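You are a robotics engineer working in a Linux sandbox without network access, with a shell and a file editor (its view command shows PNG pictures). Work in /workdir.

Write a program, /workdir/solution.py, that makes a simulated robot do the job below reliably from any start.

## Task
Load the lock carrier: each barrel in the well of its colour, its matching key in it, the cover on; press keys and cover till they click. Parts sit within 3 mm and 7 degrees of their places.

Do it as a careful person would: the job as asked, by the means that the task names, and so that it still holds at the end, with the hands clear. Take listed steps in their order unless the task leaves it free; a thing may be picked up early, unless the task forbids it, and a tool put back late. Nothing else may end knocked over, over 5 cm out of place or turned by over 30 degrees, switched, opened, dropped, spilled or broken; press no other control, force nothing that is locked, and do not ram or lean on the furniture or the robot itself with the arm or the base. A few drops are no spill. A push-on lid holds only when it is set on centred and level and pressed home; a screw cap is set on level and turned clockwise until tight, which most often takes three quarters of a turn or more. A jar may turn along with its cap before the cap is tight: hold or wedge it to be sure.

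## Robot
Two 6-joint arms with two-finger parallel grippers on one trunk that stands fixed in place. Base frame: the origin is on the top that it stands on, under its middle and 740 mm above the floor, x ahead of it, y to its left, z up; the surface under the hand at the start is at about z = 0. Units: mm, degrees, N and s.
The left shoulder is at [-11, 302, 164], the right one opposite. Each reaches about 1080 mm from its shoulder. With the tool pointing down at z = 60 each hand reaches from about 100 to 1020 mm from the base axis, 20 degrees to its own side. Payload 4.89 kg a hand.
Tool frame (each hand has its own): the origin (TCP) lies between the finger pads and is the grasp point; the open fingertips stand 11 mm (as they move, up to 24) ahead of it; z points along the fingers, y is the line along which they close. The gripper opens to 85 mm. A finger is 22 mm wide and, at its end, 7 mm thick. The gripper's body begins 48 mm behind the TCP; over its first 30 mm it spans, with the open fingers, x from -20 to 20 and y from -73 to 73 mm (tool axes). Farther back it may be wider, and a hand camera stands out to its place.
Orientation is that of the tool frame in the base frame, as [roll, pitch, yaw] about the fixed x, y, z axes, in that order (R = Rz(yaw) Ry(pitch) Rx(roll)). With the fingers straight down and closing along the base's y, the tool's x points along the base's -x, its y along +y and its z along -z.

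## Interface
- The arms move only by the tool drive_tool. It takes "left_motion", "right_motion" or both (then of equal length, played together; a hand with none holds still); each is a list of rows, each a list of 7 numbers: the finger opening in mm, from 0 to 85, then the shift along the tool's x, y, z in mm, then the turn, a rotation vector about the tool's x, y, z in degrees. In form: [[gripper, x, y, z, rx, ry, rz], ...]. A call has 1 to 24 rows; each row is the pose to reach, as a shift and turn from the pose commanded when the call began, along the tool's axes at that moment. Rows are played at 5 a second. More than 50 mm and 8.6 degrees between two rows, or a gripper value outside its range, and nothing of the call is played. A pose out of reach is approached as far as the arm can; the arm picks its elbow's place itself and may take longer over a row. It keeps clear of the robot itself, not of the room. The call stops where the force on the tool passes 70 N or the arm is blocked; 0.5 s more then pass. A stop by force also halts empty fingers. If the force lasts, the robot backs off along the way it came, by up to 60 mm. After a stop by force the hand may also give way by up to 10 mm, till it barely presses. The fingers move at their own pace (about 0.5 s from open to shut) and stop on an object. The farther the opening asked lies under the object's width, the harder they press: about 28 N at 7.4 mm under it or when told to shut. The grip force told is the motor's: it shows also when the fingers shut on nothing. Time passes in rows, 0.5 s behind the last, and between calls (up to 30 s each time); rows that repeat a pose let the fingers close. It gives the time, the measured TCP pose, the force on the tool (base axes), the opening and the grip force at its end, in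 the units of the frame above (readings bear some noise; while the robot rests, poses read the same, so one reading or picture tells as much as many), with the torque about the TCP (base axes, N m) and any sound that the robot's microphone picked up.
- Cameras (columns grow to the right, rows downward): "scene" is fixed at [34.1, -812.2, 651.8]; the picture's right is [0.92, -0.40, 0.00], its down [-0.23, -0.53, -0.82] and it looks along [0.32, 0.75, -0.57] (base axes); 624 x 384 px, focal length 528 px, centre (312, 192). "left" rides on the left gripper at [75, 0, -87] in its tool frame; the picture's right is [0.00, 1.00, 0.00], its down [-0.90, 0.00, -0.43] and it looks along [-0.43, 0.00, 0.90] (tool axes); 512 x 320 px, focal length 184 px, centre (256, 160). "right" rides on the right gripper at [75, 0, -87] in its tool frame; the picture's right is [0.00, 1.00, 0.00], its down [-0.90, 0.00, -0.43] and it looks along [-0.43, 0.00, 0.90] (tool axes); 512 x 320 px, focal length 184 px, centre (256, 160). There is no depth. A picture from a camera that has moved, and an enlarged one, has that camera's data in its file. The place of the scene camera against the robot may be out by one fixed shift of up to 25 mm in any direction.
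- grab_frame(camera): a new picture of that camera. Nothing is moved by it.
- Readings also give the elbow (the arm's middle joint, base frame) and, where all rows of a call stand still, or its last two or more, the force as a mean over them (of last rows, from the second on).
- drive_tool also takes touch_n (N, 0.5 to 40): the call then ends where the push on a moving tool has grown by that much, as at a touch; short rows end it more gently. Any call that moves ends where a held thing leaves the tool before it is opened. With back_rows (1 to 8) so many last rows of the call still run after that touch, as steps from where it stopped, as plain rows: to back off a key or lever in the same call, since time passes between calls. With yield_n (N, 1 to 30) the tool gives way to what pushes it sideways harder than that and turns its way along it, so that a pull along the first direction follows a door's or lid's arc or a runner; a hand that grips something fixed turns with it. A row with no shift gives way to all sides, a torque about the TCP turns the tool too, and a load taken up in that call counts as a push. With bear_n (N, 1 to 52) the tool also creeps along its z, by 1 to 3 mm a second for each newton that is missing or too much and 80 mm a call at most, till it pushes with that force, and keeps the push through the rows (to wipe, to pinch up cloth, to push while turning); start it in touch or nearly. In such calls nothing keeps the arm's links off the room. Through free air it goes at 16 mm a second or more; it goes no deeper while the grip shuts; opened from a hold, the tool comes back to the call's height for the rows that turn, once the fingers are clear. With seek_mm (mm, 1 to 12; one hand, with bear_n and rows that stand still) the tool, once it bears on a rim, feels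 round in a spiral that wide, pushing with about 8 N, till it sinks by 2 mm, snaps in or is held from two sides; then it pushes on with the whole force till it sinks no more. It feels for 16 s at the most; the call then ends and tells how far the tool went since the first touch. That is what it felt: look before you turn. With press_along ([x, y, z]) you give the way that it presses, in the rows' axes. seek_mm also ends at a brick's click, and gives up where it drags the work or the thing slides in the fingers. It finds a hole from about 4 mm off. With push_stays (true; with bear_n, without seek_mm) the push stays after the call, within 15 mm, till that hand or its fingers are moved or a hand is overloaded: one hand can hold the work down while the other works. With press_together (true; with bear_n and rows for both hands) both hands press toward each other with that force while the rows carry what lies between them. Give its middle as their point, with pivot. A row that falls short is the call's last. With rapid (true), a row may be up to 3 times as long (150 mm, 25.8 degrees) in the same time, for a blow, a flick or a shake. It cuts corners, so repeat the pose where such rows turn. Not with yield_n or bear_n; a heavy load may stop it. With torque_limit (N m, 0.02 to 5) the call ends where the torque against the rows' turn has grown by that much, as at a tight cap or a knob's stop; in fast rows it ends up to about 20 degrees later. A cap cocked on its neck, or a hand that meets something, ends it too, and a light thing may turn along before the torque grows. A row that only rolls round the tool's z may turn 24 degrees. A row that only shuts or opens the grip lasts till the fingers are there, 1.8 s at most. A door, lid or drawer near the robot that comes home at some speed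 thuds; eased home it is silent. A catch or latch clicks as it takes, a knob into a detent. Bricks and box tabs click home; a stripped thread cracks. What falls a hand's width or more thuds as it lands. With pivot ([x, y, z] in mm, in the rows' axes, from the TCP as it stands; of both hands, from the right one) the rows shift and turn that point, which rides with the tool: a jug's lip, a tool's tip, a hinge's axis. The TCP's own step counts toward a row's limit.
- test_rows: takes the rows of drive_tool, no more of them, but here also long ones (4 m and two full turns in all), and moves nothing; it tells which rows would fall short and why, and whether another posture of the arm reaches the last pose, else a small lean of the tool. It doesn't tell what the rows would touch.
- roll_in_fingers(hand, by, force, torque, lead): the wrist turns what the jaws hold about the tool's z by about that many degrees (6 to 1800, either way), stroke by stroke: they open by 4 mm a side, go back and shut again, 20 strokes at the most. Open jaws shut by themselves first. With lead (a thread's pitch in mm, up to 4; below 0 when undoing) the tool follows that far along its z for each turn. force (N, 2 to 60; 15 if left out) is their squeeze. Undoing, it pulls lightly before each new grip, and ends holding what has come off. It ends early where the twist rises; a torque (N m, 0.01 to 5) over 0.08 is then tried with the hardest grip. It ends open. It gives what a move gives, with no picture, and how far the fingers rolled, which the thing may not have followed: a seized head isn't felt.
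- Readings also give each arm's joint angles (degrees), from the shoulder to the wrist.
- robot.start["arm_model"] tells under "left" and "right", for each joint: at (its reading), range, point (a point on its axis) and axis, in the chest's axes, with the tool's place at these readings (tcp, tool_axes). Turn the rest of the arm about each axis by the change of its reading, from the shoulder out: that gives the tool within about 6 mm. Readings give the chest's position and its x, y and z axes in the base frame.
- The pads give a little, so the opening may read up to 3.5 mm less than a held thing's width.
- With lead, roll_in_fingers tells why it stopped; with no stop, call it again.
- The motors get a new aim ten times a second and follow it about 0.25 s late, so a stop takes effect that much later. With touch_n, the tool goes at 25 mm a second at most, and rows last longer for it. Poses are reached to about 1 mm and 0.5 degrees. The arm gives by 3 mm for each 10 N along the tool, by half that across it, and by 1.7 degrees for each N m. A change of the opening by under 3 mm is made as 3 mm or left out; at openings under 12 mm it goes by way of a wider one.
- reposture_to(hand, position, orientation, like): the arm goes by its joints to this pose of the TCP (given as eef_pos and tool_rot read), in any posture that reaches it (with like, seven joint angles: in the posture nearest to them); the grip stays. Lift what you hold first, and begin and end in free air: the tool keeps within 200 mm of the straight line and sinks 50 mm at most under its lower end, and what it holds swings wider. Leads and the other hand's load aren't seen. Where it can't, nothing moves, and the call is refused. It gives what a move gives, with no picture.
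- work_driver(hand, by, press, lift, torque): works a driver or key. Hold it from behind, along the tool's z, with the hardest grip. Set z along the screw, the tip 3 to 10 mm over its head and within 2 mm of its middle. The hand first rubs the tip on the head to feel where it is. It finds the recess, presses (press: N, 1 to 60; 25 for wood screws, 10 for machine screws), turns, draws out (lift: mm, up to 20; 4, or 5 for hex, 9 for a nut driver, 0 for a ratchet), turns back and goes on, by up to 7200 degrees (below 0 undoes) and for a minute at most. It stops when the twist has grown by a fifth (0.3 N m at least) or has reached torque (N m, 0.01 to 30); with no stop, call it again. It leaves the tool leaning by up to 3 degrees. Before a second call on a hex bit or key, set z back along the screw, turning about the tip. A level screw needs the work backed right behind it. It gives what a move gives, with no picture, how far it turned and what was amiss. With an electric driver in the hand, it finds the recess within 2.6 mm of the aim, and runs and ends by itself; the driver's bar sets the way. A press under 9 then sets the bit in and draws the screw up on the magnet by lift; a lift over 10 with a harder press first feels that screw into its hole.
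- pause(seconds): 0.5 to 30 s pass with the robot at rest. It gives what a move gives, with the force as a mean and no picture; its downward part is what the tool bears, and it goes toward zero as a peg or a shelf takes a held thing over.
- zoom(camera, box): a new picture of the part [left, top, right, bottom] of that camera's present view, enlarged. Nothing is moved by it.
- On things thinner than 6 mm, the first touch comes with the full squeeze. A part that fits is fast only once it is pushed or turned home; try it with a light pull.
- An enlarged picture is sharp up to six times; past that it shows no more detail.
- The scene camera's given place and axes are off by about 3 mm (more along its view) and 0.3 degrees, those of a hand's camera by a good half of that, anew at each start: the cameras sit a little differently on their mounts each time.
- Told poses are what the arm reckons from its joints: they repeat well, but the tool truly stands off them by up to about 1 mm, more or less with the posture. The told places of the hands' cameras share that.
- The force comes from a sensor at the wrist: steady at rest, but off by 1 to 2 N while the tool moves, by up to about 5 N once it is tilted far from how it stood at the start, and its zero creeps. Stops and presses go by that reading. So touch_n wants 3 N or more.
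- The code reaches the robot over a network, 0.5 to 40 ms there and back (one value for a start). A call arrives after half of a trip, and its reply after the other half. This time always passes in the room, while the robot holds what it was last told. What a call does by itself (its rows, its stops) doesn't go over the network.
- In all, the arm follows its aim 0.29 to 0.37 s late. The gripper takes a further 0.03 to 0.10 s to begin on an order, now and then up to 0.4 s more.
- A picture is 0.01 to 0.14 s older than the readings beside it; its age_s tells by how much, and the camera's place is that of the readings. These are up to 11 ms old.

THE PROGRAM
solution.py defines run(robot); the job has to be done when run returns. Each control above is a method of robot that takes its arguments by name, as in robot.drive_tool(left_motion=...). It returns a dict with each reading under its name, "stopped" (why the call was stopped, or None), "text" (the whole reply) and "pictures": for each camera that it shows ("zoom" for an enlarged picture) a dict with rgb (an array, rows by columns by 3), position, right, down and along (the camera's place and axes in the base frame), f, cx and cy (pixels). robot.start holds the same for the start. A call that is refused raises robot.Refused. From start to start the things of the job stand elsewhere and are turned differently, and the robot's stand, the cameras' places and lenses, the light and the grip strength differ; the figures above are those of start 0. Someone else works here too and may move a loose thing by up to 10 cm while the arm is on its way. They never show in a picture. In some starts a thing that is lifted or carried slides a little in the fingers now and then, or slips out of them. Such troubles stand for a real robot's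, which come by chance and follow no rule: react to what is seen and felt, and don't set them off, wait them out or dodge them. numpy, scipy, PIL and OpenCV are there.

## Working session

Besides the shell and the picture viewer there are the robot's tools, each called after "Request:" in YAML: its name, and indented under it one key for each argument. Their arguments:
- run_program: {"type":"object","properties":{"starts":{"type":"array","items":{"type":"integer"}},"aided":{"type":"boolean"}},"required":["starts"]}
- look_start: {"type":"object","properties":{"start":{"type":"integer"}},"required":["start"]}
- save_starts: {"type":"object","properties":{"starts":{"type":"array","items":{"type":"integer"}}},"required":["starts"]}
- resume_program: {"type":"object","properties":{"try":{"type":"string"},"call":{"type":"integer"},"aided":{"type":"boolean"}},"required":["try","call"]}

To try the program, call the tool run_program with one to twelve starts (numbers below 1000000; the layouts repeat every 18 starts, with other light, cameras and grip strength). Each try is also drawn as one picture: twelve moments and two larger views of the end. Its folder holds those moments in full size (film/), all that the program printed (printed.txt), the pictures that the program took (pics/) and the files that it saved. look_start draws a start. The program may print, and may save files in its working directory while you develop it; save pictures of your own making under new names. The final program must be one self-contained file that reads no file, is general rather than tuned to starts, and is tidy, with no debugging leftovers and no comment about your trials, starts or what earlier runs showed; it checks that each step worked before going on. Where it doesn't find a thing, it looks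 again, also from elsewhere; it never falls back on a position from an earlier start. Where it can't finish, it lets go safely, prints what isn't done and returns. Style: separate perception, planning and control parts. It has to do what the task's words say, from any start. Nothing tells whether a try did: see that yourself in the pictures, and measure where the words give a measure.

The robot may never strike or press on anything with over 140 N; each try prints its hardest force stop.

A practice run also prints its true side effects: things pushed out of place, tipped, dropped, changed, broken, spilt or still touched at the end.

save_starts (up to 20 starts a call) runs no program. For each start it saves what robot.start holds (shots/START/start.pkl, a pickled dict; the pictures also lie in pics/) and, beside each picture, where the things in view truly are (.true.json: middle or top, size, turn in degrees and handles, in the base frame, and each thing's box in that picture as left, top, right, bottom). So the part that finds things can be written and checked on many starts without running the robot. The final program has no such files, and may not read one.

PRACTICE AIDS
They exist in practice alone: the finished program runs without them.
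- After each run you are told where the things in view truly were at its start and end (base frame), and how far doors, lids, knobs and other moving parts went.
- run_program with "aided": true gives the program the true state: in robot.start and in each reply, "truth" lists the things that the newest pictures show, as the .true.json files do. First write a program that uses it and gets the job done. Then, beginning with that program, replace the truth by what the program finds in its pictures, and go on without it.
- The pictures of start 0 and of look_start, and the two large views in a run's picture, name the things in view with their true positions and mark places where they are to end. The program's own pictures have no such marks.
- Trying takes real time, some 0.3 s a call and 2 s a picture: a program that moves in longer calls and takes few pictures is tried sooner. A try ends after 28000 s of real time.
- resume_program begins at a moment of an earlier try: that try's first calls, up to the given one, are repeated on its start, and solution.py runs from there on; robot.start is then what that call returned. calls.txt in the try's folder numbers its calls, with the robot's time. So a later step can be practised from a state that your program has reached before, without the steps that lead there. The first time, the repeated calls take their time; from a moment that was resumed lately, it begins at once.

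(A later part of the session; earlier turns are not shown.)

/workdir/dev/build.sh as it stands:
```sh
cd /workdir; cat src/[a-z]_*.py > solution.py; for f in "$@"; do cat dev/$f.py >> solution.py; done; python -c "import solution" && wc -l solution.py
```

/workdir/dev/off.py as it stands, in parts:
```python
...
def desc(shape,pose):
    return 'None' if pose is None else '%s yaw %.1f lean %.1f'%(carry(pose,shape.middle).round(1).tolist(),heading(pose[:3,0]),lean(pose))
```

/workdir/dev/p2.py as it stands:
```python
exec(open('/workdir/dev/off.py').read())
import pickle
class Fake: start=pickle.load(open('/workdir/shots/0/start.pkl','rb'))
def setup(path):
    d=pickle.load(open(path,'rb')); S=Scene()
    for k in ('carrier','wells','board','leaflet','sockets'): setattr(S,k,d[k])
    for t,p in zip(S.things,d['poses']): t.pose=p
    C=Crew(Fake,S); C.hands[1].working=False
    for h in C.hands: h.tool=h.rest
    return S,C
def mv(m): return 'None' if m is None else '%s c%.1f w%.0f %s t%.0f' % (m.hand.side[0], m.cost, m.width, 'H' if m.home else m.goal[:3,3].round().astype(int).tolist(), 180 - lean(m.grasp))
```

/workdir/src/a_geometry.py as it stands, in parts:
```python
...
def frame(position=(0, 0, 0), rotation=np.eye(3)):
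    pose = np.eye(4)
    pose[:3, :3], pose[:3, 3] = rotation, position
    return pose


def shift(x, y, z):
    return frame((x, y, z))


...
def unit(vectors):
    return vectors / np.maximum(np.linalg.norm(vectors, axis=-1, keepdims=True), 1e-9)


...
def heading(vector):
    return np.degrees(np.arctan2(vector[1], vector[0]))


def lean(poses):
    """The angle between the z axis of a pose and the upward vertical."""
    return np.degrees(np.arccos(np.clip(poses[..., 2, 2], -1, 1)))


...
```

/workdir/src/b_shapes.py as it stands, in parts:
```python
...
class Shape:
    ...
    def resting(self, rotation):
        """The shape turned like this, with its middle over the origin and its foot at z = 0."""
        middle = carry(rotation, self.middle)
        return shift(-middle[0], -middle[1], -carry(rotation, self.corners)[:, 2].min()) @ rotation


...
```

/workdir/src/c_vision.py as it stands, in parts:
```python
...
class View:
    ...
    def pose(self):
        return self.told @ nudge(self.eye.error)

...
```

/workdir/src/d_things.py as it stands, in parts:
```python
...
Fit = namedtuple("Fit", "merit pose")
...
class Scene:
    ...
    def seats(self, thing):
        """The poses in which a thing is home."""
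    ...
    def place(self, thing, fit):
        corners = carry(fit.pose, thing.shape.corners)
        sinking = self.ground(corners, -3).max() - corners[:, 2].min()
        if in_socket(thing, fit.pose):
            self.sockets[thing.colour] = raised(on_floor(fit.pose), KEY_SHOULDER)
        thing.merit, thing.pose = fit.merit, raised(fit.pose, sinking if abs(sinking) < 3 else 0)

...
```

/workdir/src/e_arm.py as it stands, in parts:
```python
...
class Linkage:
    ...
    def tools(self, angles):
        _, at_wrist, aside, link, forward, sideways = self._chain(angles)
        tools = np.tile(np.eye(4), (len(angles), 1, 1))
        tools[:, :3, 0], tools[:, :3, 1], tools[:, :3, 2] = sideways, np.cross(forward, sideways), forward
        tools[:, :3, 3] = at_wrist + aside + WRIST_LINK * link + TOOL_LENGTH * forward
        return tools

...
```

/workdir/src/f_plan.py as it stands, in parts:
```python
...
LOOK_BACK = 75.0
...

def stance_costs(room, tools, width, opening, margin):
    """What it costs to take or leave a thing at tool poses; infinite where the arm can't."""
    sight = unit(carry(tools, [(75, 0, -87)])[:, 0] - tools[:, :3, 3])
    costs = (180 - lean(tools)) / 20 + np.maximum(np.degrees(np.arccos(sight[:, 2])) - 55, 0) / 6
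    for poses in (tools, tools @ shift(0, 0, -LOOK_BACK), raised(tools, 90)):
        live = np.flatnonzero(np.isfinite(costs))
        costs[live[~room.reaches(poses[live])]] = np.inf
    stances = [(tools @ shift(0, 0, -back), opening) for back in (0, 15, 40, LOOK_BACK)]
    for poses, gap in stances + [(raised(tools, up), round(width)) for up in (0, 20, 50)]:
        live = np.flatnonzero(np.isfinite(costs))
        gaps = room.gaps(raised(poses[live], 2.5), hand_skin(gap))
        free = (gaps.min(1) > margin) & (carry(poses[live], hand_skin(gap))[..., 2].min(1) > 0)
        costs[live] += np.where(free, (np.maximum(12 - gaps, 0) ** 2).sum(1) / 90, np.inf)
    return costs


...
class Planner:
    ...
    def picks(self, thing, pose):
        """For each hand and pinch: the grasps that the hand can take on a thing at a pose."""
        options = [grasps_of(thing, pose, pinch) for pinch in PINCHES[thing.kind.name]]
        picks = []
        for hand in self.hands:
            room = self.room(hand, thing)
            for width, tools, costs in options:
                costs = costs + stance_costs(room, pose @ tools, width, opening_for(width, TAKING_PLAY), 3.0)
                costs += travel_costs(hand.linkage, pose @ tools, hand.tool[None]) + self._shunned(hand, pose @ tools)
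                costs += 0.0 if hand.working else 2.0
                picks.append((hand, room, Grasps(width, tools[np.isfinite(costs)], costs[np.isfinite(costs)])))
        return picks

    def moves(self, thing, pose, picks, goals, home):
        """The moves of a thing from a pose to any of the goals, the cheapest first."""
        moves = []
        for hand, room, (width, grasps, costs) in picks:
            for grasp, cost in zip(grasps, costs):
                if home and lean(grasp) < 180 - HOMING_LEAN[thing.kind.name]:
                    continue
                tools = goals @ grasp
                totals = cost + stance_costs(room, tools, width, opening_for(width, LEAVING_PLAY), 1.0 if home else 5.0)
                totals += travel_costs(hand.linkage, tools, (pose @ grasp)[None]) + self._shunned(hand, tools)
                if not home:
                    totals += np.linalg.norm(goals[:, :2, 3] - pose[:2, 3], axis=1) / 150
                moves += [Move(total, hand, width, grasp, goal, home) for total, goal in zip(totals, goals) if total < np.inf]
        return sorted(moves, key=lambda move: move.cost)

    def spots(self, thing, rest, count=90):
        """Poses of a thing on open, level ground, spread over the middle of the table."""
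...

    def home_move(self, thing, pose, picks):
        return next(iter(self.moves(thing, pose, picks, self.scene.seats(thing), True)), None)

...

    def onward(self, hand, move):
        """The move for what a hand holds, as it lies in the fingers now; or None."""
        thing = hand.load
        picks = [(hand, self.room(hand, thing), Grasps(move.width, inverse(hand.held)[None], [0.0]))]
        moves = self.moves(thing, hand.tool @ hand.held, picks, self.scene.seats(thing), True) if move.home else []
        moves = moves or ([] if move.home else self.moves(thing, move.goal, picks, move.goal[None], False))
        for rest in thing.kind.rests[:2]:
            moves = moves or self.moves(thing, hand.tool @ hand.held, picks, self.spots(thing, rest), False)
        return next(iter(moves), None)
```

```bash
cd /workdir; cat > dev/p5.py <<'E'
exec(open('/workdir/dev/p2.py').read())
S,C=setup(sys.argv[1]); k=int(sys.argv[2]); P=C.planner
for t in S.things[:k]: t.pose=S.seats(t)[0]; t.seated=True
t=S.things[k]; S.place(t,Fit(1,t.pose)); print(t.name,desc(t.shape,t.pose))
picks=P.picks(t,t.pose)
for h,r,g in picks: print(h.side,g.width,[(int(180-lean(a)),round(c,1)) for a,c in zip(g.tools,g.costs)])
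sp=P.spots(t,t.kind.rests[0]); print(len(sp),[(s[:3,3].round().astype(int).tolist(),int(heading(s[:3,0]))) for s in sp[:30]])
t0=time.time(); ms=P.moves(t,t.pose,picks,sp,False); print(len(ms),time.time()-t0)
for m in ms[:20]: print(mv(m),int(heading(m.goal[:3,0])))
E
python dev/p5.py runs/014_start0/scene.pkl 12
```

```text
cover [419.8, 252.9, 37.0] yaw 14.3 lean 90.0
left 14 []
left 70 [(89, np.float64(4.7)), (74, np.float64(5.2)), (59, np.float64(6.0)), (45, np.float64(6.8)), (29, np.float64(7.6)), (45, np.float64(12.7)), (59, np.float64(9.4)), (74, np.float64(6.1)), (89, np.float64(5.3))]
right 14 []
right 70 [(89, np.float64(7.4)), (74, np.float64(8.0)), (59, np.float64(8.7)), (45, np.float64(9.4)), (29, np.float64(10.2)), (45, np.float64(14.1)), (59, np.float64(10.8)), (74, np.float64(7.6)), (89, np.float64(6.9))]
90 [([300, 180, 9], 29), ([330, 180, 9], 150), ([360, 180, 9], 150), ([360, 150, 9], 0), ([330, 210, 9], 0), ([300, 180, 9], 0), ([270, 180, 9], 119), ([300, 150, 9], -30), ([360, 150, 9], 29), ([360, 210, 9], 0), ([360, 180, 9], 180), ([360, 150, 9], -30), ([330, 180, 9], 0), ([360, 150, 9], 180), ([300, 150, 9], 150), ([360, 210, 9], 180), ([330, 180, 9], 180), ([300, 120, 9], 180), ([330, 120, 9], 180), ([330, 210, 9], 180), ([360, 150, 9], 150), ([330, 330, 0], 0), ([300, 180, 9], -30), ([330, 150, 9], -149), ([300, 150, 9], 180), ([300, 180, 9], 150), ([330, 120, 9], 0), ([420, 360, 0], 150), ([270, 330, 0], 0), ([330, 150, 9], 150)]
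642 1.1226322650909424
l c10.9 w70 [420, 330, 0] t90 180
l c10.9 w70 [390, 330, 0] t75 0
l c10.9 w70 [390, 330, 0] t90 0
l c11.0 w70 [450, 330, 0] t75 0
l c11.0 w70 [450, 330, 0] t90 180
l c11.0 w70 [450, 330, 0] t90 0
l c11.0 w70 [360, 330, 0] t90 0
l c11.0 w70 [360, 330, 0] t75 0
l c11.0 w70 [420, 360, 0] t75 0
l c11.1 w70 [420, 360, 0] t90 0
l c11.1 w70 [390, 360, 0] t90 -30
l c11.1 w70 [390, 360, 0] t75 -30
l c11.1 w70 [450, 360, 0] t90 180
l c11.1 w70 [420, 330, 0] t75 180
l c11.2 w70 [360, 360, 0] t90 -30
l c11.2 w70 [420, 390, 0] t75 29
l c11.2 w70 [330, 330, 0] t90 0
l c11.2 w70 [360, 360, 0] t75 -30
l c11.2 w70 [330, 330, 0] t75 0
l c11.2 w70 [360, 210, 9] t75 0
```

```bash
cd /workdir; python - <<'E'
import re
p='src/f_plan.py'; s=open(p).read()
s=s.replace("costs = (180 - lean(tools)) / 20 + np.maximum","costs = ((180 - lean(tools)) / 30) ** 2 + np.maximum")
old=s[s.index("    def home_move(self"):s.index("    def onward(self")]
new='''    def set_downs(self, thing, pose, picks):
        """For each way to set a thing down (upright, as it is, on its side): the moves to open spots."""
        rests = [thing.kind.rests[0], thing.shape.resting(frame(rotation=pose[:3, :3])), *thing.kind.rests[1:2]]
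        return [self.moves(thing, pose, picks, self.spots(thing, rest), False) for rest in rests]

    def search(self, thing, pose, stops):
        """The first move on a way home with at most so many stops on the table, or None."""
        picks = self.picks(thing, pose)
        for move in self.moves(thing, pose, picks, self.scene.seats(thing), True):
            return move
        options = self.set_downs(thing, pose, picks) if stops else []
        for further, moves in itertools.product(range(stops), options):
            for move in moves[:2 if further else 15]:
                if self.search(thing, move.goal, further):
                    return move
        return None

    def plan(self, thing):
        """The next move of a thing: home if that can be, else to a spot where it can be taken anew; or None."""
        return self.search(thing, thing.pose, 2)

'''
s=s.replace(old,new)
open(p,'w').write(s)
E
cat > dev/p6.py <<'E'
exec(open('/workdir/dev/p2.py').read())
for f in sys.argv[1:]:
    S,C=setup(f); P=C.planner; out=[]
    for t in S.things:
        if t.pose is None: out.append('?'); 
        else:
            S.place(t,Fit(1,t.pose)); seq=[]
            for _ in range(3):
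                t0=time.time(); m=P.plan(t); seq.append(mv(m)+(' (%.0fs)'%(time.time()-t0) if time.time()-t0>3 else ''))
                if m is None or m.home: break
                t.pose=m.goal
            out.append(' > '.join(seq))
        t.pose=S.seats(t)[0]; t.seated=True
    print(f,' | '.join(out),flush=True)
E
python dev/p6.py runs/014_start0/scene.pkl runs/014_start2/scene.pkl; ls runs/013*/scene.pkl
```

```text
runs/014_start0/scene.pkl l c3.7 w17 H t0 | l c5.7 w17 H t0 | l c5.3 w17 H t0 | l c5.2 w33 H t0 | l c5.3 w17 H t0 | l c5.8 w17 H t0 | l c4.6 w22 H t0 | r c8.2 w22 H t0 | r c12.1 w22 H t30 | l c4.0 w22 H t0 | r c7.7 w22 H t15 | r c7.2 w22 H t0 | l c12.9 w70 [390, 330, 0] t75 (7s) > l c1.5 w14 H t0
runs/014_start2/scene.pkl l c4.1 w17 H t15 | l c6.2 w33 H t15 | l c5.1 w33 H t0 | l c3.2 w17 [288, 46, 16] t90 (8s) > l c14.2 w17 H t30 | l c6.2 w33 H t0 | l c5.8 w33 H t0 | l c5.3 w22 H t0 | l c5.4 w22 H t0 | l c13.3 w7 H t15 | l c6.6 w22 H t0 | r c10.0 w22 H t30 | r c6.1 w22 H t0 | l c1.4 w14 H t0ls: cannot access 'runs/013*/scene.pkl': No such file or directory
```

```bash
cd /workdir; python - <<'E'
p='src/f_plan.py'; s=open(p).read()
old=s[s.index("def stance_costs("):s.index("    for poses in (tools, tools @ shift(0, 0, -LOOK_BACK)")]
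new='''def sight_costs(hand, tools):
    """What it costs that the camera looks at the TCP from a low angle."""
    upward = unit(tools[:, :3, :3] @ hand.eye.mount[:3, 3])[:, 2]
    return np.maximum(np.degrees(np.arccos(upward)) - 55, 0) / 6


def stance_costs(room, tools, width, opening, margin):
    """What it costs to take or leave a thing at tool poses; infinite where the arm can't."""
    costs = ((180 - lean(tools)) / 30) ** 2
'''
s=s.replace(old,new)
s=s.replace("                costs += 0.0 if hand.working else 2.0\n","                costs += sight_costs(hand, pose @ tools) + (0.0 if hand.working else 2.0)\n")
s=s.replace("""                if not home:
                    totals += np.linalg.norm(goals[:, :2, 3] - pose[:2, 3], axis=1) / 150
""","""                totals += sight_costs(hand, tools) if home else np.linalg.norm(goals[:, :2, 3] - pose[:2, 3], axis=1) / 150
""")
open(p,'w').write(s)
E
python dev/p6.py runs/014_start0/scene.pkl runs/014_start2/scene.pkl; sh dev/build.sh hook
```

```text
runs/014_start0/scene.pkl l c3.7 w17 H t0 | l c5.7 w17 H t0 | l c5.3 w17 H t0 | l c5.2 w33 H t0 | l c5.3 w17 H t0 | l c5.8 w17 H t0 | l c4.6 w22 H t0 | r c8.2 w22 H t0 | r c12.1 w22 H t30 | l c4.0 w22 H t0 | r c7.7 w22 H t15 | r c7.2 w22 H t0 | l c10.0 w70 [390, 330, 0] t45 (7s) > l c1.5 w14 H t0
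runs/014_start2/scene.pkl l c4.1 w17 H t15 | l c6.2 w33 H t15 | l c5.1 w33 H t0 | l c3.2 w17 [288, 46, 16] t90 (8s) > l c14.2 w17 H t30 | l c6.2 w33 H t0 | l c5.8 w33 H t0 | l c5.3 w22 H t0 | l c5.4 w22 H t0 | l c13.3 w7 H t15 | l c6.6 w22 H t0 | r c10.0 w22 H t30 | r c6.1 w22 H t0 | l c1.4 w14 H t0
1975 solution.py
```

Request:
run_program:
  starts: [0,2]

```text
start 0: the program ran to its end; ended at 172 s after 139 calls; force stops 0; side effects: none; picture: runs/015_start0/film.png
truly, at the start (base frame, mm): lock carrier middle [277.0, -73.0, 17.0], turned 134.0 degrees; red lock barrel middle [220.0, 118.0, 30.0], turned 54.0 degrees; blue lock barrel middle [216.0, 170.0, 30.0], turned 55.0 degrees; green lock barrel middle [350.0, 87.0, 30.0], turned -159.0 degrees; yellow lock barrel middle [255.0, 223.0, 30.0], turned -153.0 degrees; purple lock barrel middle [272.0, 154.0, 30.0], turned -153.0 degrees; white lock barrel middle [435.0, 149.0, 30.0], turned 45.0 degrees; red door key middle [308.0, -250.0, 32.0], turned -77.0 degrees; blue door key middle [253.0, -263.0, 32.0], turned -77.0 degrees; green door key middle [209.0, -318.0, 32.0], turned -77.0 degrees; yellow door key middle [318.0, -293.0, 32.0], turned -77.0 degrees; purple door key middle [199.0, -275.0, 32.0], turned -77.0 degrees; white door key middle [263.0, -306.0, 32.0], turned -77.0 degrees; clear carrier cover middle [422.0, 253.0, 37.0], turned 15.0 degrees; lock carrier leaflet middle [606.0, -113.0, 133.0], turned -89.0 degrees; barrel board middle [330.0, 173.0, 5.0], turned -91.0 degrees
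truly, at the end (base frame, mm): lock carrier middle [277.0, -73.0, 17.0], turned 134.0 degrees; red lock barrel middle [339.0, -137.0, 37.0], turned 134.0 degrees; blue lock barrel middle [248.0, 42.0, 13.0], turned -133.0 degrees; green lock barrel middle [350.0, 87.0, 30.0], turned -159.0 degrees; yellow lock barrel middle [255.0, 223.0, 30.0], turned -153.0 degrees; purple lock barrel middle [272.0, 154.0, 30.0], turned -153.0 degrees; white lock barrel middle [435.0, 149.0, 30.0], turned 45.0 degrees; red door key middle [308.0, -250.0, 32.0], turned -77.0 degrees; blue door key middle [253.0, -263.0, 32.0], turned -77.0 degrees; green door key middle [209.0, -318.0, 32.0], turned -77.0 degrees; yellow door key middle [318.0, -293.0, 32.0], turned -77.0 degrees; purple door key middle [199.0, -275.0, 32.0], turned -77.0 degrees; white door key middle [263.0, -306.0, 32.0], turned -77.0 degrees; clear carrier cover middle [422.0, 253.0, 37.0], turned 15.0 degrees; seal press lever middle [815.0, 370.0, 335.0], turned to -0.0 degrees (shut 0.0, open 72.0); lock carrier leaflet middle [606.0, -113.0, 133.0], turned -89.0 degrees
truly, parts that move: seal press lever turns from 0 (shut) to 72 (open) degrees: -0 at the start, -0 to -0 on the way, -0 at the end
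blue barrel: the left arm stopped in row 6 (left hand): the held thing left the tool; the commanded pose is now the measured one
blue barrel: no hand can take it where it is
blue barrel: no hand can take it where it is
blue barrel: no hand can take it where it is
blue barrel: no hand can take it where it is
blue barrel: no hand can take it where it is
blue barrel: no hand can take it where it is
blue barrel: no hand can take it where it is
blue barrel: no hand can take it where it is
Giving up: the blue barrel could not be put in its place
Not done: blue barrel, green barrel, yellow barrel, purple barrel, white barrel, red key, blue key, green key, yellow key, purple key, white key, cover
calls 139 cpu 87

start 2: the program ran to its end; ended at 1064 s after 967 calls; force stops 0; side effects: none; picture: runs/015_start2/film.png
truly, at the start (base frame, mm): lock carrier middle [243.0, -145.0, 17.0], turned 169.0 degrees; red lock barrel middle [348.0, 160.0, 30.0], turned 39.0 degrees; blue lock barrel middle [227.0, 159.0, 30.0], turned 109.0 degrees; green lock barrel middle [371.0, -8.0, 21.0], turned 177.0 degrees; yellow lock barrel middle [467.0, 163.0, 16.0], turned -83.0 degrees; purple lock barrel middle [221.0, 79.0, 30.0], turned 34.0 degrees; white lock barrel middle [435.0, 23.0, 21.0], turned -22.0 degrees; red door key middle [326.0, -339.0, 32.0], turned -89.0 degrees; blue door key middle [270.0, -340.0, 32.0], turned -89.0 degrees; yellow door key middle [327.0, -383.0, 32.0], turned -89.0 degrees; purple door key middle [214.0, -341.0, 32.0], turned -89.0 degrees; white door key middle [271.0, -384.0, 32.0], turned -89.0 degrees; clear carrier cover middle [310.0, 227.0, 56.0], turned 5.0 degrees; lock carrier leaflet middle [587.0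, -93.0, 133.0], turned -95.0 degrees; heavy stapler lever middle [811.0, 100.0, 370.0], turned to -0.0 degrees (shut 0.0, open 72.0); staple strip middle [830.0, 100.0, 240.0], turned 90.0 degrees
truly, at the end (base frame, mm): lock carrier middle [243.0, -144.0, 17.0], turned 169.0 degrees; red lock barrel middle [331.0, -161.0, 37.0], turned 169.0 degrees; blue lock barrel middle [296.0, -154.0, 37.0], turned 168.0 degrees; green lock barrel middle [261.0, -148.0, 37.0], turned 169.0 degrees; yellow lock barrel middle [226.0, -141.0, 37.0], turned 169.0 degrees; purple lock barrel middle [189.0, -134.0, 37.0], turned 168.0 degrees; white lock barrel middle [155.0, -127.0, 37.0], turned 169.0 degrees; red door key middle [330.0, -169.0, 59.0], turned -11.0 degrees; blue door key middle [270.0, -340.0, 32.0], turned -89.0 degrees; yellow door key middle [327.0, -383.0, 32.0], turned -89.0 degrees; purple door key middle [214.0, -341.0, 32.0], turned -89.0 degrees; white door key middle [271.0, -384.0, 32.0], turned -89.0 degrees; clear carrier cover middle [310.0, 227.0, 56.0], turned 5.0 degrees; eyelet press lever middle [811.0, 540.0, 370.0], turned to -0.0 degrees (shut 0.0, open 72.0); seal press lever middle [815.0, 320.0, 335.0], turned to -0.0 degrees (shut 0.0, open 72.0); comb binder lever middle [820.0, -630.0, 382.0], turned to -0.0 degrees (shut 0.0, open 72.0)
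truly, parts that move: heavy stapler lever turns from 0 (shut) to 72 (open) degrees: -0 at the start, -0 to -0 on the way, -0 at the end; comb binder lever turns from 0 (shut) to 72 (open) degrees: -0 at the start, -0 to -0 on the way, -0 at the end; seal press lever turns from 0 (shut) to 72 (open) degrees: -0 at the start, -0 to -0 on the way, -0 at the end; eyelet press lever turns from 0 (shut) to 72 (open) degrees: -0 at the start, -0 to -0 on the way, -0 at the end; seal press ram slides from 0 (shut) to 12 (open) mm: -0 at the start, -0 to -0 on the way, -0 at the end
red key: it is no longer where it was
red key: it is nowhere to be seen
red key: it is nowhere to be seen
red key: no hand can take it where it is
red key: it is nowhere to be seen
red key: it is no longer where it was
red key: it is no longer where it was
red key: it is no longer where it was
Giving up: the red key could not be put in its place
Not done: red key, blue key, green key, yellow key, purple key, white key, cover
calls 967 cpu 253
```

```bash
cd /workdir; cat runs/015_start0/log.txt | cut -c1-220 | tail -60
```

```text
[44 t51]   place yellow key 0.57 [317.0, -294.2, 31.9] yaw -76 lean 1 seat -
[45 t51]   place purple key 0.46 [197.8, -276.2, 31.8] yaw 100 lean 0 seat -
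[46 t51]   place white key 0.57 [262.6, -306.7, 31.8] yaw -77 lean 1 seat -
[47 t51] visited (320, -290, 0) board [329.0, 171.2, 4.5] yaw 88 lean 0 leaflet [507.0, -119.0] missing []
[47 t51] plan red barrel left cost 3.7 w 17 home True tilt-in-thing 0 goal [339.0, -137.0, 16.0] tool lean 0 cpu 1.9
[51 t65]   place red barrel 0.75 [219.9, 117.7, 29.8] yaw 54 lean 0 seat -
[51 t65] plan red barrel left cost 3.2 w 17 home True tilt-in-thing 0 goal [339.0, -137.0, 16.0] tool lean 0 cpu 1.9
[53 t72]   feel False off [0.3, 0.1, -0.4] rot [0.1, 0.1, -0.0] f [0.8, 0.1, 0.8] w 30.8 clicks 0
[54 t74]   grip 0 w 16.8 moved [-0.1, 0.2, 0.2] f [0.1, -0.3, 0.4]
[59 t80]   held red barrel 0.69 [0.2, 0.4, -0.3, 0.3, 0.1, 0.6]
[60 t80]   onward left cost 0.2 w 17 home True tilt-in-thing 0 goal [339.0, -137.0, 16.0] tool lean 0
[62 t83]   held red barrel 0.67 [0.3, 0.6, 0.3, -0.1, -0.2, 0.0]
[65 t88]   feel True off [0.1, -0.2, 3.0] rot [0.2, -0.0, 0.1] f [0.4, 0.4, 0.6] w 16.8 clicks 0
[66 t89]   grip 24 w 24.0 moved [0.0, 0.0, -0.1] f [0.7, 0.1, 0.0]
[69 t92]   place red barrel 0.78 [338.7, -138.1, 37.0] yaw 134 lean 0 seat [0.1, 1.3, 0.5, 0.2, 0.0, -0.0]
[69 t92] plan blue barrel left cost 6.4 w 17 home True tilt-in-thing 0 goal [315.0, -112.0, 16.0] tool lean 0 cpu 1.3
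[73 t97]   place blue barrel 0.71 [215.4, 169.7, 29.6] yaw 55 lean 0 seat -
[73 t97] plan blue barrel left cost 5.9 w 17 home True tilt-in-thing 0 goal [315.0, -112.0, 16.0] tool lean 0 cpu 1.5
[75 t104]   feel False off [-0.9, -0.3, 0.6] rot [-0.2, 0.0, -0.2] f [-0.4, 0.3, 0.4] w 30.8 clicks 0
[76 t105]   grip 0 w 16.8 moved [-0.5, -0.3, 0.3] f [0.0, -0.1, -0.1]
[80 t110]   STOPPED stopped in row 6 (left hand): the held thing left the tool; the commanded pose is now the measured one
[80 t110]   heard thud
[80 t110] TROUBLE the left arm stopped in row 6 (left hand): the held thing left the tool; the commanded pose is now the measured one
[85 t112]   place blue barrel 0.79 [245.9, 41.2, 7.4] yaw 47 lean 90 seat -
[86 t112] visited (np.float64(280.2), np.float64(48.8), 0) board [328.3, 172.5, 4.5] yaw 89 lean 0 leaflet [507.0, -119.0] missing []
[86 t112] plan blue barrel None cpu 0.7
[86 t112] TROUBLE no hand can take it where it is
[91 t116]   place blue barrel 0.61 [244.7, 41.5, 7.1] yaw 45 lean 90 seat -
[92 t116] visited (np.float64(342.6), np.float64(49.2), 0) board [328.3, 172.5, 4.5] yaw 89 lean 0 leaflet [507.0, -119.0] missing []
[92 t116] plan blue barrel None cpu 0.8
[92 t116] TROUBLE no hand can take it where it is
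[97 t121]   place blue barrel 0.46 [244.0, 41.3, 7.2] yaw 45 lean 90 seat -
[98 t121] visited (np.float64(405.5), np.float64(50.1), 0) board [328.3, 172.5, 4.5] yaw 89 lean 0 leaflet [507.0, -119.0] missing []
[98 t121] plan blue barrel None cpu 0.9
[98 t121] TROUBLE no hand can take it where it is
[103 t125]   place blue barrel 0.47 [245.7, 33.2, 16.5] yaw 112 lean 90 seat -
[104 t125] visited (np.float64(468.4), np.float64(50.4), 0) board [328.3, 172.5, 4.5] yaw 89 lean 0 leaflet [507.0, -119.0] missing []
[104 t125] plan blue barrel left cost 9.0 w 17 home False tilt-in-thing 60 goal [390.0, 30.0, 0.0] tool lean 60 cpu 12.6
[108 t143]   place blue barrel 0.71 [246.2, 41.1, 6.8] yaw 49 lean 90 seat -
[108 t143] plan blue barrel None cpu 0.7
[108 t143] TROUBLE no hand can take it where it is
[113 t147]   place blue barrel 0.74 [245.4, 41.1, 7.2] yaw 43 lean 91 seat -
[114 t147] visited (np.float64(304.4), np.float64(56.4), 0) board [328.3, 172.5, 4.5] yaw 89 lean 0 leaflet [507.0, -119.0] missing []
[114 t147] plan blue barrel None cpu 0.8
[114 t147] TROUBLE no hand can take it where it is
[119 t151]   place blue barrel 0.57 [244.8, 41.0, 7.2] yaw 44 lean 90 seat -
[120 t151] visited (np.float64(367.1), np.float64(56.6), 0) board [328.3, 172.5, 4.5] yaw 89 lean 0 leaflet [507.0, -119.0] missing []
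[120 t151] plan blue barrel None cpu 0.7
[120 t151] TROUBLE no hand can take it where it is
[125 t156]   weak blue barrel 0.44 [264.0, 34.0, 35.0]
[125 t156]   place blue barrel 0.44 [244.1, 41.4, 7.2] yaw 45 lean 90 seat -
[126 t156] visited (np.float64(430.3), np.float64(56.5), 0) board [328.3, 172.5, 4.5] yaw 89 lean 0 leaflet [507.0, -119.0] missing []
[126 t156] plan blue barrel None cpu 0.9
[126 t156] TROUBLE no hand can take it where it is
[131 t160] visited (np.float64(492.5), np.float64(56.9), 0) board [328.3, 172.5, 4.5] yaw 89 lean 0 leaflet [507.0, -119.0] missing ['blue barrel']
[136 t164]   place blue barrel 0.46 [244.1, 41.3, 7.1] yaw 47 lean 90 seat -
[137 t164] visited (np.float64(492.5), np.float64(56.9), 100) board [328.3, 172.5, 4.5] yaw 89 lean 0 leaflet [507.0, -119.0] missing []
[137 t164] plan blue barrel None cpu 0.7
[137 t164] TROUBLE no hand can take it where it is
[137 t164] TROUBLE the blue barrel could not be put in its place
```

View /workdir/runs/015_start0/film.png

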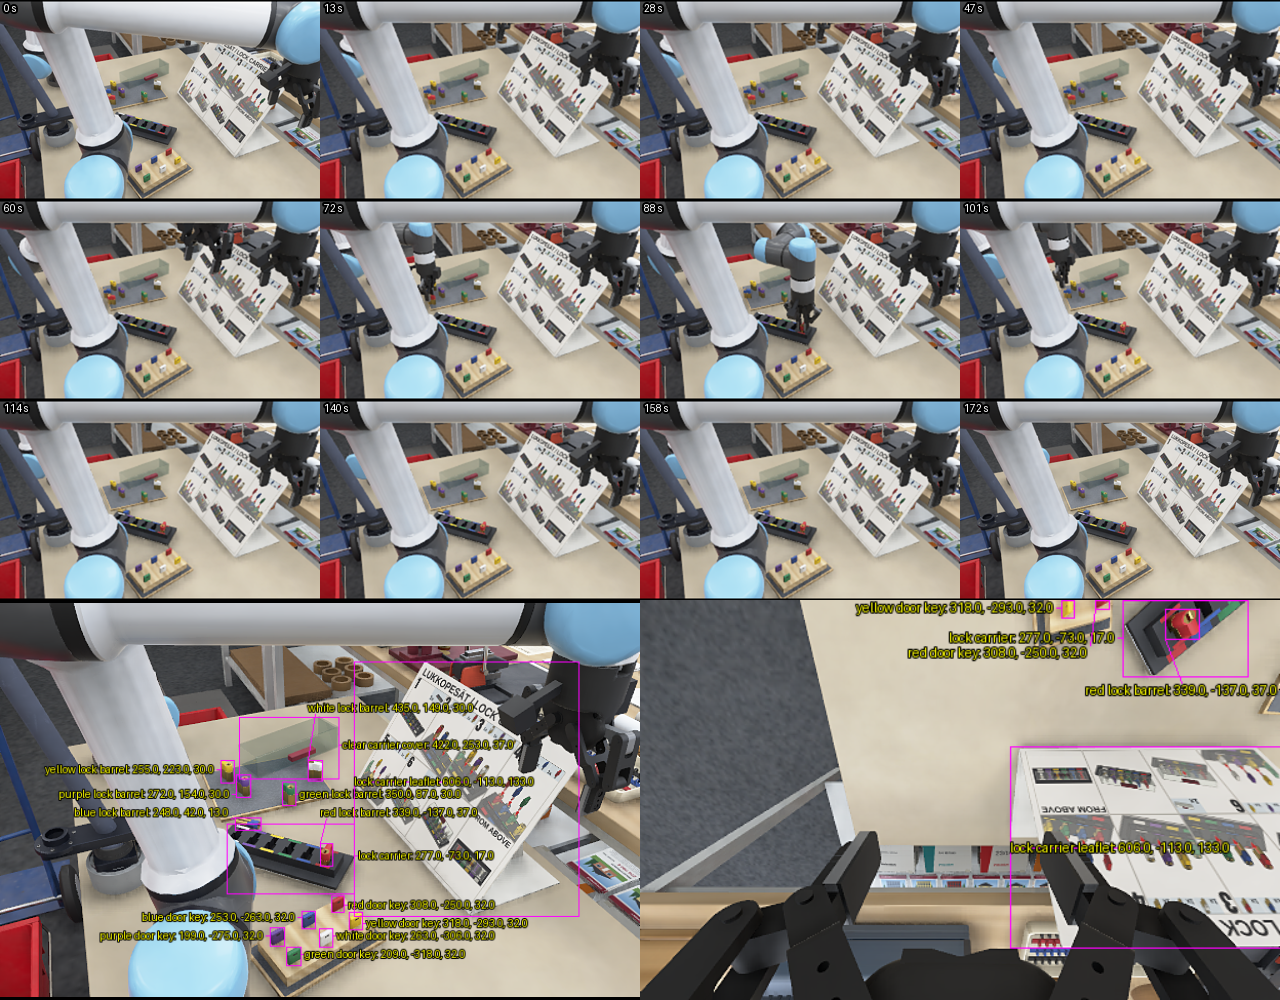

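```bash
cd /workdir; ls runs/015_start0/pics | tail -30; grep -n "yellow barrel\|red key" runs/015_start2/log.txt | head -5; awk '/plan yellow barrel/{f=1} f' runs/015_start2/log.txt | cut -c1-190 | head -120
```

```text
138_left.json
138_left.png
139_zoom.json
139_zoom.png
140_zoom.json
140_zoom.png
141_zoom.json
141_zoom.png
144_left.json
144_left.png
145_zoom.json
145_zoom.png
146_zoom.json
146_zoom.png
147_zoom.json
147_zoom.png
151_left.json
151_left.png
152_zoom.json
152_zoom.png
153_zoom.json
153_zoom.png
156_left.json
156_left.png
157_zoom.json
157_zoom.png
158_zoom.json
158_zoom.png
159_zoom.json
159_zoom.png
8:[28 t29]   place yellow barrel 0.45 [466.7, 162.6, 16.3] yaw -83 lean 90 seat -
10:[29 t29] visited (340, -60, 0) board [315.2, 168.5, 4.5] yaw 96 lean 0 leaflet [493.0, -94.0] missing ['red key', 'blue key', 'green key', 'yellow key', 'purple key', 'white key', 'cover']
13:[36 t43] visited (320, 190, 0) board [315.2, 168.5, 4.5] yaw 96 lean 0 leaflet [493.0, -94.0] missing ['red key', 'blue key', 'green key', 'yellow key', 'purple key', 'white key']
14:[41 t48]   place red key 0.55 [325.8, -338.5, 31.8] yaw -89 lean 1 seat -
64:[122 t161] plan yellow barrel left cost 3.3 w 17 home False tilt-in-thing 90 goal [288.0, 16.0, 16.0] tool lean 1 cpu 10.8
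[122 t161] plan yellow barrel left cost 3.3 w 17 home False tilt-in-thing 90 goal [288.0, 16.0, 16.0] tool lean 1 cpu 10.8
[126 t175]   weak white key 0.25 [418.0, 300.0, 35.0]
[127 t175]   weak white key 0.25 [623.0, 484.0, 35.0]
[128 t175]   weak yellow barrel 0.45 [481.0, 164.0, 17.0]
[128 t175]   place yellow barrel 0.45 [467.8, 162.9, 16.3] yaw -83 lean 90 seat -
[128 t175] plan yellow barrel left cost 3.2 w 17 home False tilt-in-thing 90 goal [288.0, 16.0, 16.0] tool lean 3 cpu 10.6
[130 t194]   feel False off [-0.1, -0.0, -0.4] rot [-0.1, 0.3, 0.0] f [-0.2, 0.4, 0.4] w 30.7 clicks 0
[131 t195]   grip 0 w 16.8 moved [0.0, -0.0, -0.1] f [-0.1, 0.4, 0.9]
[136 t202]   held yellow barrel 0.55 [-0.5, 1.1, 0.4, -0.3, -0.0, -2.6]
[136 t202]   onward left cost 0.0 w 17 home False tilt-in-thing 90 goal [288.0, 16.0, 16.0] tool lean 1
[138 t204]   held yellow barrel 0.56 [-0.5, -0.1, 0.2, -0.2, -0.0, 0.1]
[140 t209]   feel True off [-0.2, 0.2, 1.9] rot [-0.2, -0.2, -0.2] f [-0.3, -0.1, 0.1] w 16.8 clicks 0
[141 t210]   grip 24 w 24.5 moved [0.1, 0.1, 0.0] f [-0.6, -0.1, 0.6]
[143 t213] plan yellow barrel left cost 15.6 w 17 home True tilt-in-thing 30 goal [225.0, -141.0, 16.0] tool lean 30 cpu 0.5
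[147 t217]   weak white barrel 0.00 [5.0, -33.0, 35.0]
[148 t217]   weak white barrel 0.00 [480.0, 470.0, 35.0]
[149 t217]   weak white barrel 0.00 [283.0, 76.0, 35.0]
[150 t217]   weak white key 0.07 [467.0, 379.0, 35.0]
[151 t217]   weak white key 0.23 [212.0, 368.0, 35.0]
[152 t217]   weak white barrel 0.00 [161.0, 359.0, 35.0]
[153 t217]   weak white barrel 0.00 [24.0, 214.0, 35.0]
[154 t217]   place yellow barrel 0.62 [299.5, 1.9, 15.7] yaw -143 lean 90 seat -
[154 t217] plan yellow barrel left cost 14.5 w 17 home True tilt-in-thing 30 goal [225.0, -141.0, 16.0] tool lean 30 cpu 0.6
[156 t227]   feel False off [0.3, -0.1, -0.3] rot [-0.3, 0.2, -0.0] f [0.3, -1.4, 2.0] w 31.7 clicks 0
[157 t228]   grip 0 w 16.8 moved [0.3, -0.1, -0.3] f [0.2, -1.9, 1.8]
[162 t236]   held yellow barrel 0.43 [0.1, 1.4, 0.1, -0.1, -0.3, -0.7]
[163 t236]   onward left cost 7.2 w 17 home True tilt-in-thing 30 goal [225.0, -142.0, 16.0] tool lean 30
[165 t239]   held yellow barrel 0.43 [-0.6, -0.3, -0.1, -0.1, -0.1, -0.2]
[168 t244]   feel True off [-0.2, -0.7, 2.2] rot [-0.1, -0.2, -0.1] f [-0.4, 0.1, 0.5] w 16.8 clicks 0
[169 t245]   grip 24 w 23.5 moved [0.1, 0.0, 0.0] f [-0.1, 0.1, 0.2]
[172 t248]   place yellow barrel 0.86 [225.8, -140.8, 36.3] yaw 169 lean 0 seat [-0.6, -1.1, -0.2, 0.0, -0.1, 0.1]
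[172 t248] plan purple barrel left cost 6.0 w 33 home True tilt-in-thing 0 goal [190.0, -135.0, 16.0] tool lean 0 cpu 2.0
[176 t253]   weak white barrel 0.10 [177.0, 283.0, 35.0]
[177 t253]   weak white barrel 0.04 [269.0, -75.0, 35.0]
[178 t253]   weak white barrel 0.00 [341.0, -88.0, 35.0]
[179 t253]   weak white barrel 0.02 [285.0, -186.0, 35.0]
[180 t253]   weak white barrel 0.01 [304.0, -192.0, 35.0]
[181 t253]   weak white barrel 0.03 [299.0, -81.0, 35.0]
[182 t253]   place purple barrel 0.75 [221.1, 79.8, 29.5] yaw 34 lean 0 seat -
[182 t253] plan purple barrel left cost 5.7 w 33 home True tilt-in-thing 0 goal [190.0, -135.0, 16.0] tool lean 0 cpu 1.9
[184 t270]   feel False off [0.5, -0.2, -0.2] rot [-0.0, 0.1, 0.1] f [-0.2, -0.2, 0.5] w 46.8 clicks 0
[185 t271]   grip 0 w 32.9 moved [0.2, -0.1, 0.1] f [0.0, -0.2, 0.6]
[191 t280]   held purple barrel 0.79 [-1.4, -0.6, -0.9, -0.2, 0.1, 0.3]
[192 t280]   carrier [242.9, -144.2, 17.0] yaw 169 lean 0 [-0.0, -1.0, -0.1]
[192 t280]   onward left cost 0.1 w 33 home True tilt-in-thing 0 goal [190.0, -134.0, 16.0] tool lean 0
[194 t281]   held purple barrel 0.78 [-0.0, -0.1, 0.4, -0.0, 0.1, 0.0]
[197 t285]   feel True off [-0.2, 0.1, 2.2] rot [-0.2, -0.0, 0.1] f [-0.1, -0.1, 1.2] w 32.9 clicks 0
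[198 t286]   grip 40 w 40.8 moved [0.0, 0.0, 0.0] f [-0.2, 0.1, 0.5]
[201 t289]   place purple barrel 0.88 [189.5, -134.0, 36.4] yaw 169 lean 0 seat [0.7, -0.6, -0.1, -0.1, -0.3, -0.6]
[201 t289] plan white barrel left cost 5.8 w 33 home True tilt-in-thing 0 goal [155.0, -128.0, 16.0] tool lean 0 cpu 2.0
[205 t294]   weak white barrel 0.04 [337.0, -94.0, 35.0]
[206 t294]   weak white barrel 0.02 [366.0, -100.0, 35.0]
[207 t294]   place white barrel 0.82 [435.5, 22.8, 20.4] yaw -22 lean 0 seat -
[207 t294] plan white barrel left cost 5.5 w 33 home True tilt-in-thing 0 goal [155.0, -128.0, 16.0] tool lean 0 cpu 1.9
[209 t304]   feel False off [0.1, -0.4, -0.3] rot [0.1, 0.1, 0.2] f [0.1, 0.0, 0.7] w 46.8 clicks 0
[210 t305]   grip 0 w 32.9 moved [0.1, -0.3, -0.1] f [0.0, 0.2, 0.8]
[216 t315]   held white barrel 0.78 [-0.6, -0.2, -0.9, -0.0, 0.0, -0.4]
[217 t315]   onward left cost 0.1 w 33 home True tilt-in-thing 0 goal [155.0, -128.0, 16.0] tool lean 0
[219 t317]   held white barrel 0.78 [-0.7, 0.5, 0.1, -0.0, -0.1, 0.0]
[222 t320]   feel True off [-0.1, -0.5, 18.3] rot [0.1, -0.2, 0.1] f [-0.8, 0.1, -0.6] w 32.9 clicks 0
[223 t330]   STOPPED stopped in row 6 (left hand): it sank and bears again, or is held from two sides; the commanded pose is now the measured one
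[223 t330]   press 8 {'seek_mm': 3} moved [-0.2, 2.1, -16.4] f [-0.7, 0.6, 0.6] clicks 0
[224 t332]   grip 40 w 40.8 moved [-0.1, -0.1, 0.0] f [-0.3, -0.3, 0.3]
[227 t334]   place white barrel 0.90 [155.3, -126.5, 36.6] yaw 168 lean 0 seat [-0.7, -1.0, 0.1, 0.1, -0.1, -1.0]
[227 t334] plan red key left cost 4.0 w 22 home True tilt-in-thing 0 goal [330.0, -169.0, 57.0] tool lean 0 cpu 0.9
[231 t340]   place red key 0.59 [325.6, -339.2, 30.7] yaw 91 lean 1 seat -
[231 t340] plan red key left cost 4.2 w 22 home True tilt-in-thing 0 goal [330.0, -169.0, 57.0] tool lean 0 cpu 0.9
[233 t346]   feel False off [-0.4, -0.4, -0.2] rot [-0.2, -0.2, -0.0] f [-0.1, -0.2, 0.5] w 35.5 clicks 0
[234 t347]   grip 0 w 22.1 moved [-0.2, -0.2, -0.0] f [-0.5, -0.2, 0.8]
[239 t354]   held red key 0.83 [-3.2, 0.4, -4.8, -0.2, -3.4, -0.1]
[240 t354]   onward left cost 0.1 w 22 home True tilt-in-thing 4 goal [330.0, -169.0, 57.0] tool lean 4
[242 t355]   held red key 0.83 [0.1, -0.2, -0.1, 0.2, -0.0, -0.0]
[245 t358]   feel True off [-0.2, -0.4, 17.3] rot [0.1, 0.1, 0.0] f [0.0, 0.0, 1.2] w 22.1 clicks 0
[246 t365]   STOPPED stopped in row 6 (left hand): it sank and bears again, or is held from two sides; the commanded pose is now the measured one
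[246 t365]   heard snap
[246 t365]   press 8 {'seek_mm': 3} moved [2.5, 0.4, -19.9] f [0.2, 0.1, 2.0] clicks 1
[247 t366]   grip 29 w 28.8 moved [0.0, 0.0, 0.0] f [0.2, 0.1, 0.7]
[250 t369]   place red key 0.81 [330.9, -169.3, 58.3] yaw 169 lean 4 seat [-1.5, -0.2, -0.7, 0.8, 3.4, -0.0]
[250 t369] plan red key left cost 3.8 w 22 home True tilt-in-thing 0 goal [330.0, -169.0, 57.0] tool lean 0 cpu 1.4
[254 t372]   weak red key 0.21 [330.0, -169.0, 68.0]
[254 t372] TROUBLE it is no longer where it was
[259 t375] visited (np.float64(325.2), np.float64(-167.2), 0) board [300.0, 167.6, 4.5] yaw 85 lean 0 leaflet [493.0, -94.0] missing ['red key']
[264 t379] visited (np.float64(325.2), np.float64(-167.2), 100) board [312.1, 206.8, 4.5] yaw 96 lean 0 leaflet [493.0, -94.0] missing ['red key']
[271 t388]   weak white key 0.00 [108.0, -277.0, 35.0]
[271 t388] visited (np.float64(325.2), np.float64(-167.2), -100) board [312.1, 206.8, 4.5] yaw 96 lean 0 leaflet [493.0, -94.0] missing ['red key']
[276 t393]   weak red key 0.15 [326.0, -191.0, 35.0]
[278 t393]   weak red key 0.17 [326.0, -191.0, 35.0]
[278 t393] visited (340, -60, 0) board [312.1, 206.8, 4.5] yaw 96 lean 0 leaflet [493.0, -94.0] missing ['red key']
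[283 t397]   weak white key 0.00 [356.0, 242.0, 35.0]
[284 t397] visited (320, 190, 0) board [299.6, 173.5, 4.5] yaw 83 lean 0 leaflet [493.0, -94.0] missing ['red key']
[289 t401]   weak white key 0.00 [114.0, -252.0, 35.0]
[290 t401] visited (320, -290, 0) board [315.0, 168.3, 4.5] yaw 96 lean 0 leaflet [493.0, -94.0] missing ['red key']
[296 t406]   weak white key 0.32 [266.0, 208.0, 35.0]
[296 t406] visited (200, 100, 90) board [315.4, 168.8, 4.5] yaw 96 lean 0 leaflet [493.0, -94.0] missing ['red key']
[302 t414]   weak white key 0.00 [39.0, -240.0, 35.0]
[304 t414]   weak white key 0.06 [95.0, -258.0, 35.0]
[304 t414] visited (200, -160, -90) board [315.4, 168.8, 4.5] yaw 96 lean 0 leaflet [493.0, -94.0] missing ['red key']
[311 t421]   weak white key 0.00 [600.0, 484.0, 35.0]
[312 t421]   weak white key 0.01 [449.0, 553.0, 35.0]
[312 t421] visited (440, 300, 60) board [315.4, 168.8, 4.5] yaw 96 lean 0 leaflet [493.0, -94.0] missing ['red key']
[319 t428] visited (440, -350, -60) board [315.4, 168.8, 4.5] yaw 96 lean 0 leaflet [493.0, -94.0] missing ['red key']
[327 t439]   weak red key 0.21 [317.0, -194.0, 35.0]
[327 t439] visited (430, 0, 180) board [315.4, 168.8, 4.5] yaw 96 lean 0 leaflet [493.0, -94.0] missing ['red key']
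[334 t450]   weak white key 0.02 [125.0, 234.0, 35.0]
[335 t450]   weak white key 0.17 [183.0, 224.0, 35.0]
[337 t450]   weak white key 0.02 [129.0, 240.0, 35.0]
[338 t450]   weak white key 0.12 [187.0, 188.0, 35.0]
[339 t450]   weak white key 0.17 [183.0, 226.0, 35.0]
[339 t450] visited (280, 330, -60) board [315.4, 168.8, 4.5] yaw 96 lean 0 leaflet [493.0, -94.0] missing ['red key']
[346 t460]   weak white key 0.00 [303.0, -121.0, 35.0]
[346 t460] visited (280, -380, 60) board [315.4, 168.8, 4.5] yaw 96 lean 0 leaflet [493.0, -94.0] missing ['red key']
[351 t463] visited (300, 0, 90) board [316.0, 169.0, 4.5] yaw 95 lean 0 leaflet [493.0, -94.0] missing ['red key']
[351 t463] TROUBLE it is nowhere to be seen
[356 t468] visited (np.float64(299.7), np.float64(62.1), 0) board [316.0, 169.0, 4.5] yaw 95 lean 0 leaflet [493.0, -94.0] missing ['red key']
[361 t472] visited (np.float64(299.7), np.float64(62.1), 100) board [316.0, 169.0, 4.5] yaw 95 lean 0 leaflet [493.0, -94.0] missing ['red key']
[367 t481] visited (np.float64(299.7), np.float64(62.1), -100) board [316.0, 169.0, 4.5] yaw 95 lean 0 leaflet [493.0, -94.0] missing ['red key']
[372 t485]   weak red key 0.17 [326.0, -191.0, 35.0]
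[374 t485]   weak red key 0.17 [326.0, -190.0, 35.0]
[374 t485] visited (340, -60, 0) board [316.0, 169.0, 4.5] yaw 95 lean 0 leaflet [493.0, -94.0] missing ['red key']
[379 t489] visited (320, 190, 0) board [303.0, 168.5, 4.5] yaw 95 lean 0 leaflet [493.0, -94.0] missing ['red key']
```

```bash
cd /workdir; ls runs/015_start0/pics/*.png | sed -n '38,62p' | xargs -n1 basename | tr '\n' ' '; echo; sed -n '76,112p' runs/015_start0/calls.txt | cut -c1-110; grep -h " held " runs/01[45]*/log.txt | cut -c1-90 | awk '{print $4,$5,$6,$7,$8,$9,$10,$11,$12}' | head -70
```

```text
075_zoom.png 082_zoom.png 086_left.png 087_zoom.png 099_left.png 100_zoom.png 101_zoom.png 102_zoom.png 106_left.png 107_zoom.png 108_zoom.png 109_zoom.png 113_left.png 114_zoom.png 115_zoom.png 116_zoom.png 119_left.png 120_zoom.png 121_zoom.png 122_zoom.png 127_left.png 128_zoom.png 131_left.png 132_zoom.png 133_zoom.png 
76 105.2 s drive_tool
77 106.7 s drive_tool
78 108.2 s drive_tool
79 108.2 s test_rows
80 110.0 s drive_tool
81 110.1 s test_rows
82 111.9 s drive_tool
83 112.0 s grab_frame
84 112.1 s zoom
85 112.1 s zoom
86 114.1 s zoom
87 114.8 s test_rows
88 116.1 s drive_tool
89 116.1 s grab_frame
90 116.2 s zoom
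91 116.3 s zoom
92 118.5 s zoom
93 119.4 s test_rows
94 120.6 s drive_tool
95 120.6 s grab_frame
96 120.7 s zoom
97 120.8 s zoom
98 122.9 s zoom
99 123.8 s test_rows
100 125.1 s drive_tool
101 125.1 s grab_frame
102 125.2 s zoom
103 125.2 s zoom
104 127.2 s zoom
105 139.9 s test_rows
106 142.6 s drive_tool
107 142.6 s grab_frame
108 142.7 s zoom
109 144.6 s test_rows
110 146.9 s drive_tool
111 146.9 s grab_frame
112 147.0 s zoom
red barrel 0.49 [-0.7, -0.4, -0.8, 0.4, 0.4, 1.5]
red barrel 0.55 [0.5, 0.4, 0.4, -0.3, -0.5, 0.3]
blue barrel 0.56 [0.3, 0.1, 0.3, 0.2, -0.7, 1.6]
blue barrel 0.62 [0.3, 0.2, -0.2, 0.3, -0.3, 0.2]
green barrel 0.58 [-0.6, 0.5, 0.9, 0.1, 0.3, -0.4]
green barrel 0.58 [-0.2, -0.1, 0.3, 0.0, 0.1, -0.3]
yellow barrel 0.54 [-0.2, 0.6, 0.8, 0.3, 0.2, 0.1]
yellow barrel 0.53 [-0.8, -0.2, -0.9, -0.1, 0.1, -0.1]
purple barrel 0.57 [-1.0, 1.0, 0.9, 0.3, 0.5, -0.4]
purple barrel 0.59 [0.3, 0.1, -0.2, -0.0, 0.0, 1.3]
white barrel 0.49 [0.9, 0.9, -0.3, -0.1, -0.8, 0.4]
white barrel 0.52 [-0.3, 0.4, -0.5, 0.3, 0.6, -0.1]
red key 0.45 [1.0, -8.6, -9.0, -26.0, -1.2, -4.6]
red key 0.56 [0.5, 13.1, 1.3, 33.8, 7.5, -15.4]
red key 0.52 [-7.9, 8.0, 1.8, 44.0, 16.5, 14.7]
red key 0.58 [-1.7, -0.7, -0.4, 1.4, 4.4, 2.6]
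red key 0.57 [0.5, 1.7, 1.5, 4.9, -2.4, -1.1]
red key 0.62 [-1.0, -0.1, -1.2, 5.9, 2.7, 1.5]
red key 0.59 [-0.6, 0.7, 1.9, 0.1, -0.2, 0.0]
red barrel 0.60 [0.1, -0.5, -0.8, -0.2, -0.0, -1.0]
red barrel 0.61 [-0.2, 0.5, 1.0, -0.3, 0.4, 0.0]
blue barrel 0.66 [-0.1, -0.7, -0.0, -0.4, 0.3, 0.7]
blue barrel 0.67 [-0.0, -0.5, 0.4, 0.1, 0.1, -0.0]
stopped in row 4 (left hand): the held thing
the left arm stopped in row 4 (left hand):
green barrel 0.61 [-0.7, 0.3, -0.5, 0.2, -0.7, 1.2]
green barrel 0.62 [-0.8, -0.6, 0.2, -0.0, -0.1, 0.0]
stopped in row 6 (left hand): it sank and
red barrel 0.69 [0.2, 0.4, -0.3, 0.3, 0.1, 0.6]
red barrel 0.67 [0.3, 0.6, 0.3, -0.1, -0.2, 0.0]
stopped in row 6 (left hand): the held thing
the left arm stopped in row 6 (left hand):
red barrel 0.76 [-0.4, -0.4, -0.4, -0.3, -0.1, -0.4]
red barrel 0.79 [-0.1, 0.1, 0.2, -0.2, 0.0, -0.0]
blue barrel 0.79 [0.6, -0.3, -0.4, 0.0, 0.3, 0.4]
blue barrel 0.83 [0.0, -0.6, 0.3, 0.0, 0.1, 0.2]
green barrel 0.76 [-0.7, -0.5, -0.5, -0.0, 0.1, 0.1]
green barrel 0.78 [-0.1, -0.6, -0.2, 0.1, 0.0, 0.3]
yellow barrel 0.55 [-0.5, 1.1, 0.4, -0.3, -0.0, -2.6]
yellow barrel 0.56 [-0.5, -0.1, 0.2, -0.2, -0.0, 0.1]
yellow barrel 0.43 [0.1, 1.4, 0.1, -0.1, -0.3, -0.7]
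yellow barrel 0.43 [-0.6, -0.3, -0.1, -0.1, -0.1, -0.2]
purple barrel 0.79 [-1.4, -0.6, -0.9, -0.2, 0.1, 0.3]
purple barrel 0.78 [-0.0, -0.1, 0.4, -0.0, 0.1, 0.0]
white barrel 0.78 [-0.6, -0.2, -0.9, -0.0, 0.0, -0.4]
white barrel 0.78 [-0.7, 0.5, 0.1, -0.0, -0.1, 0.0]
stopped in row 6 (left hand): it sank and
red key 0.83 [-3.2, 0.4, -4.8, -0.2, -3.4, -0.1]
red key 0.83 [0.1, -0.2, -0.1, 0.2, -0.0, -0.0]
stopped in row 6 (left hand): it sank and
```

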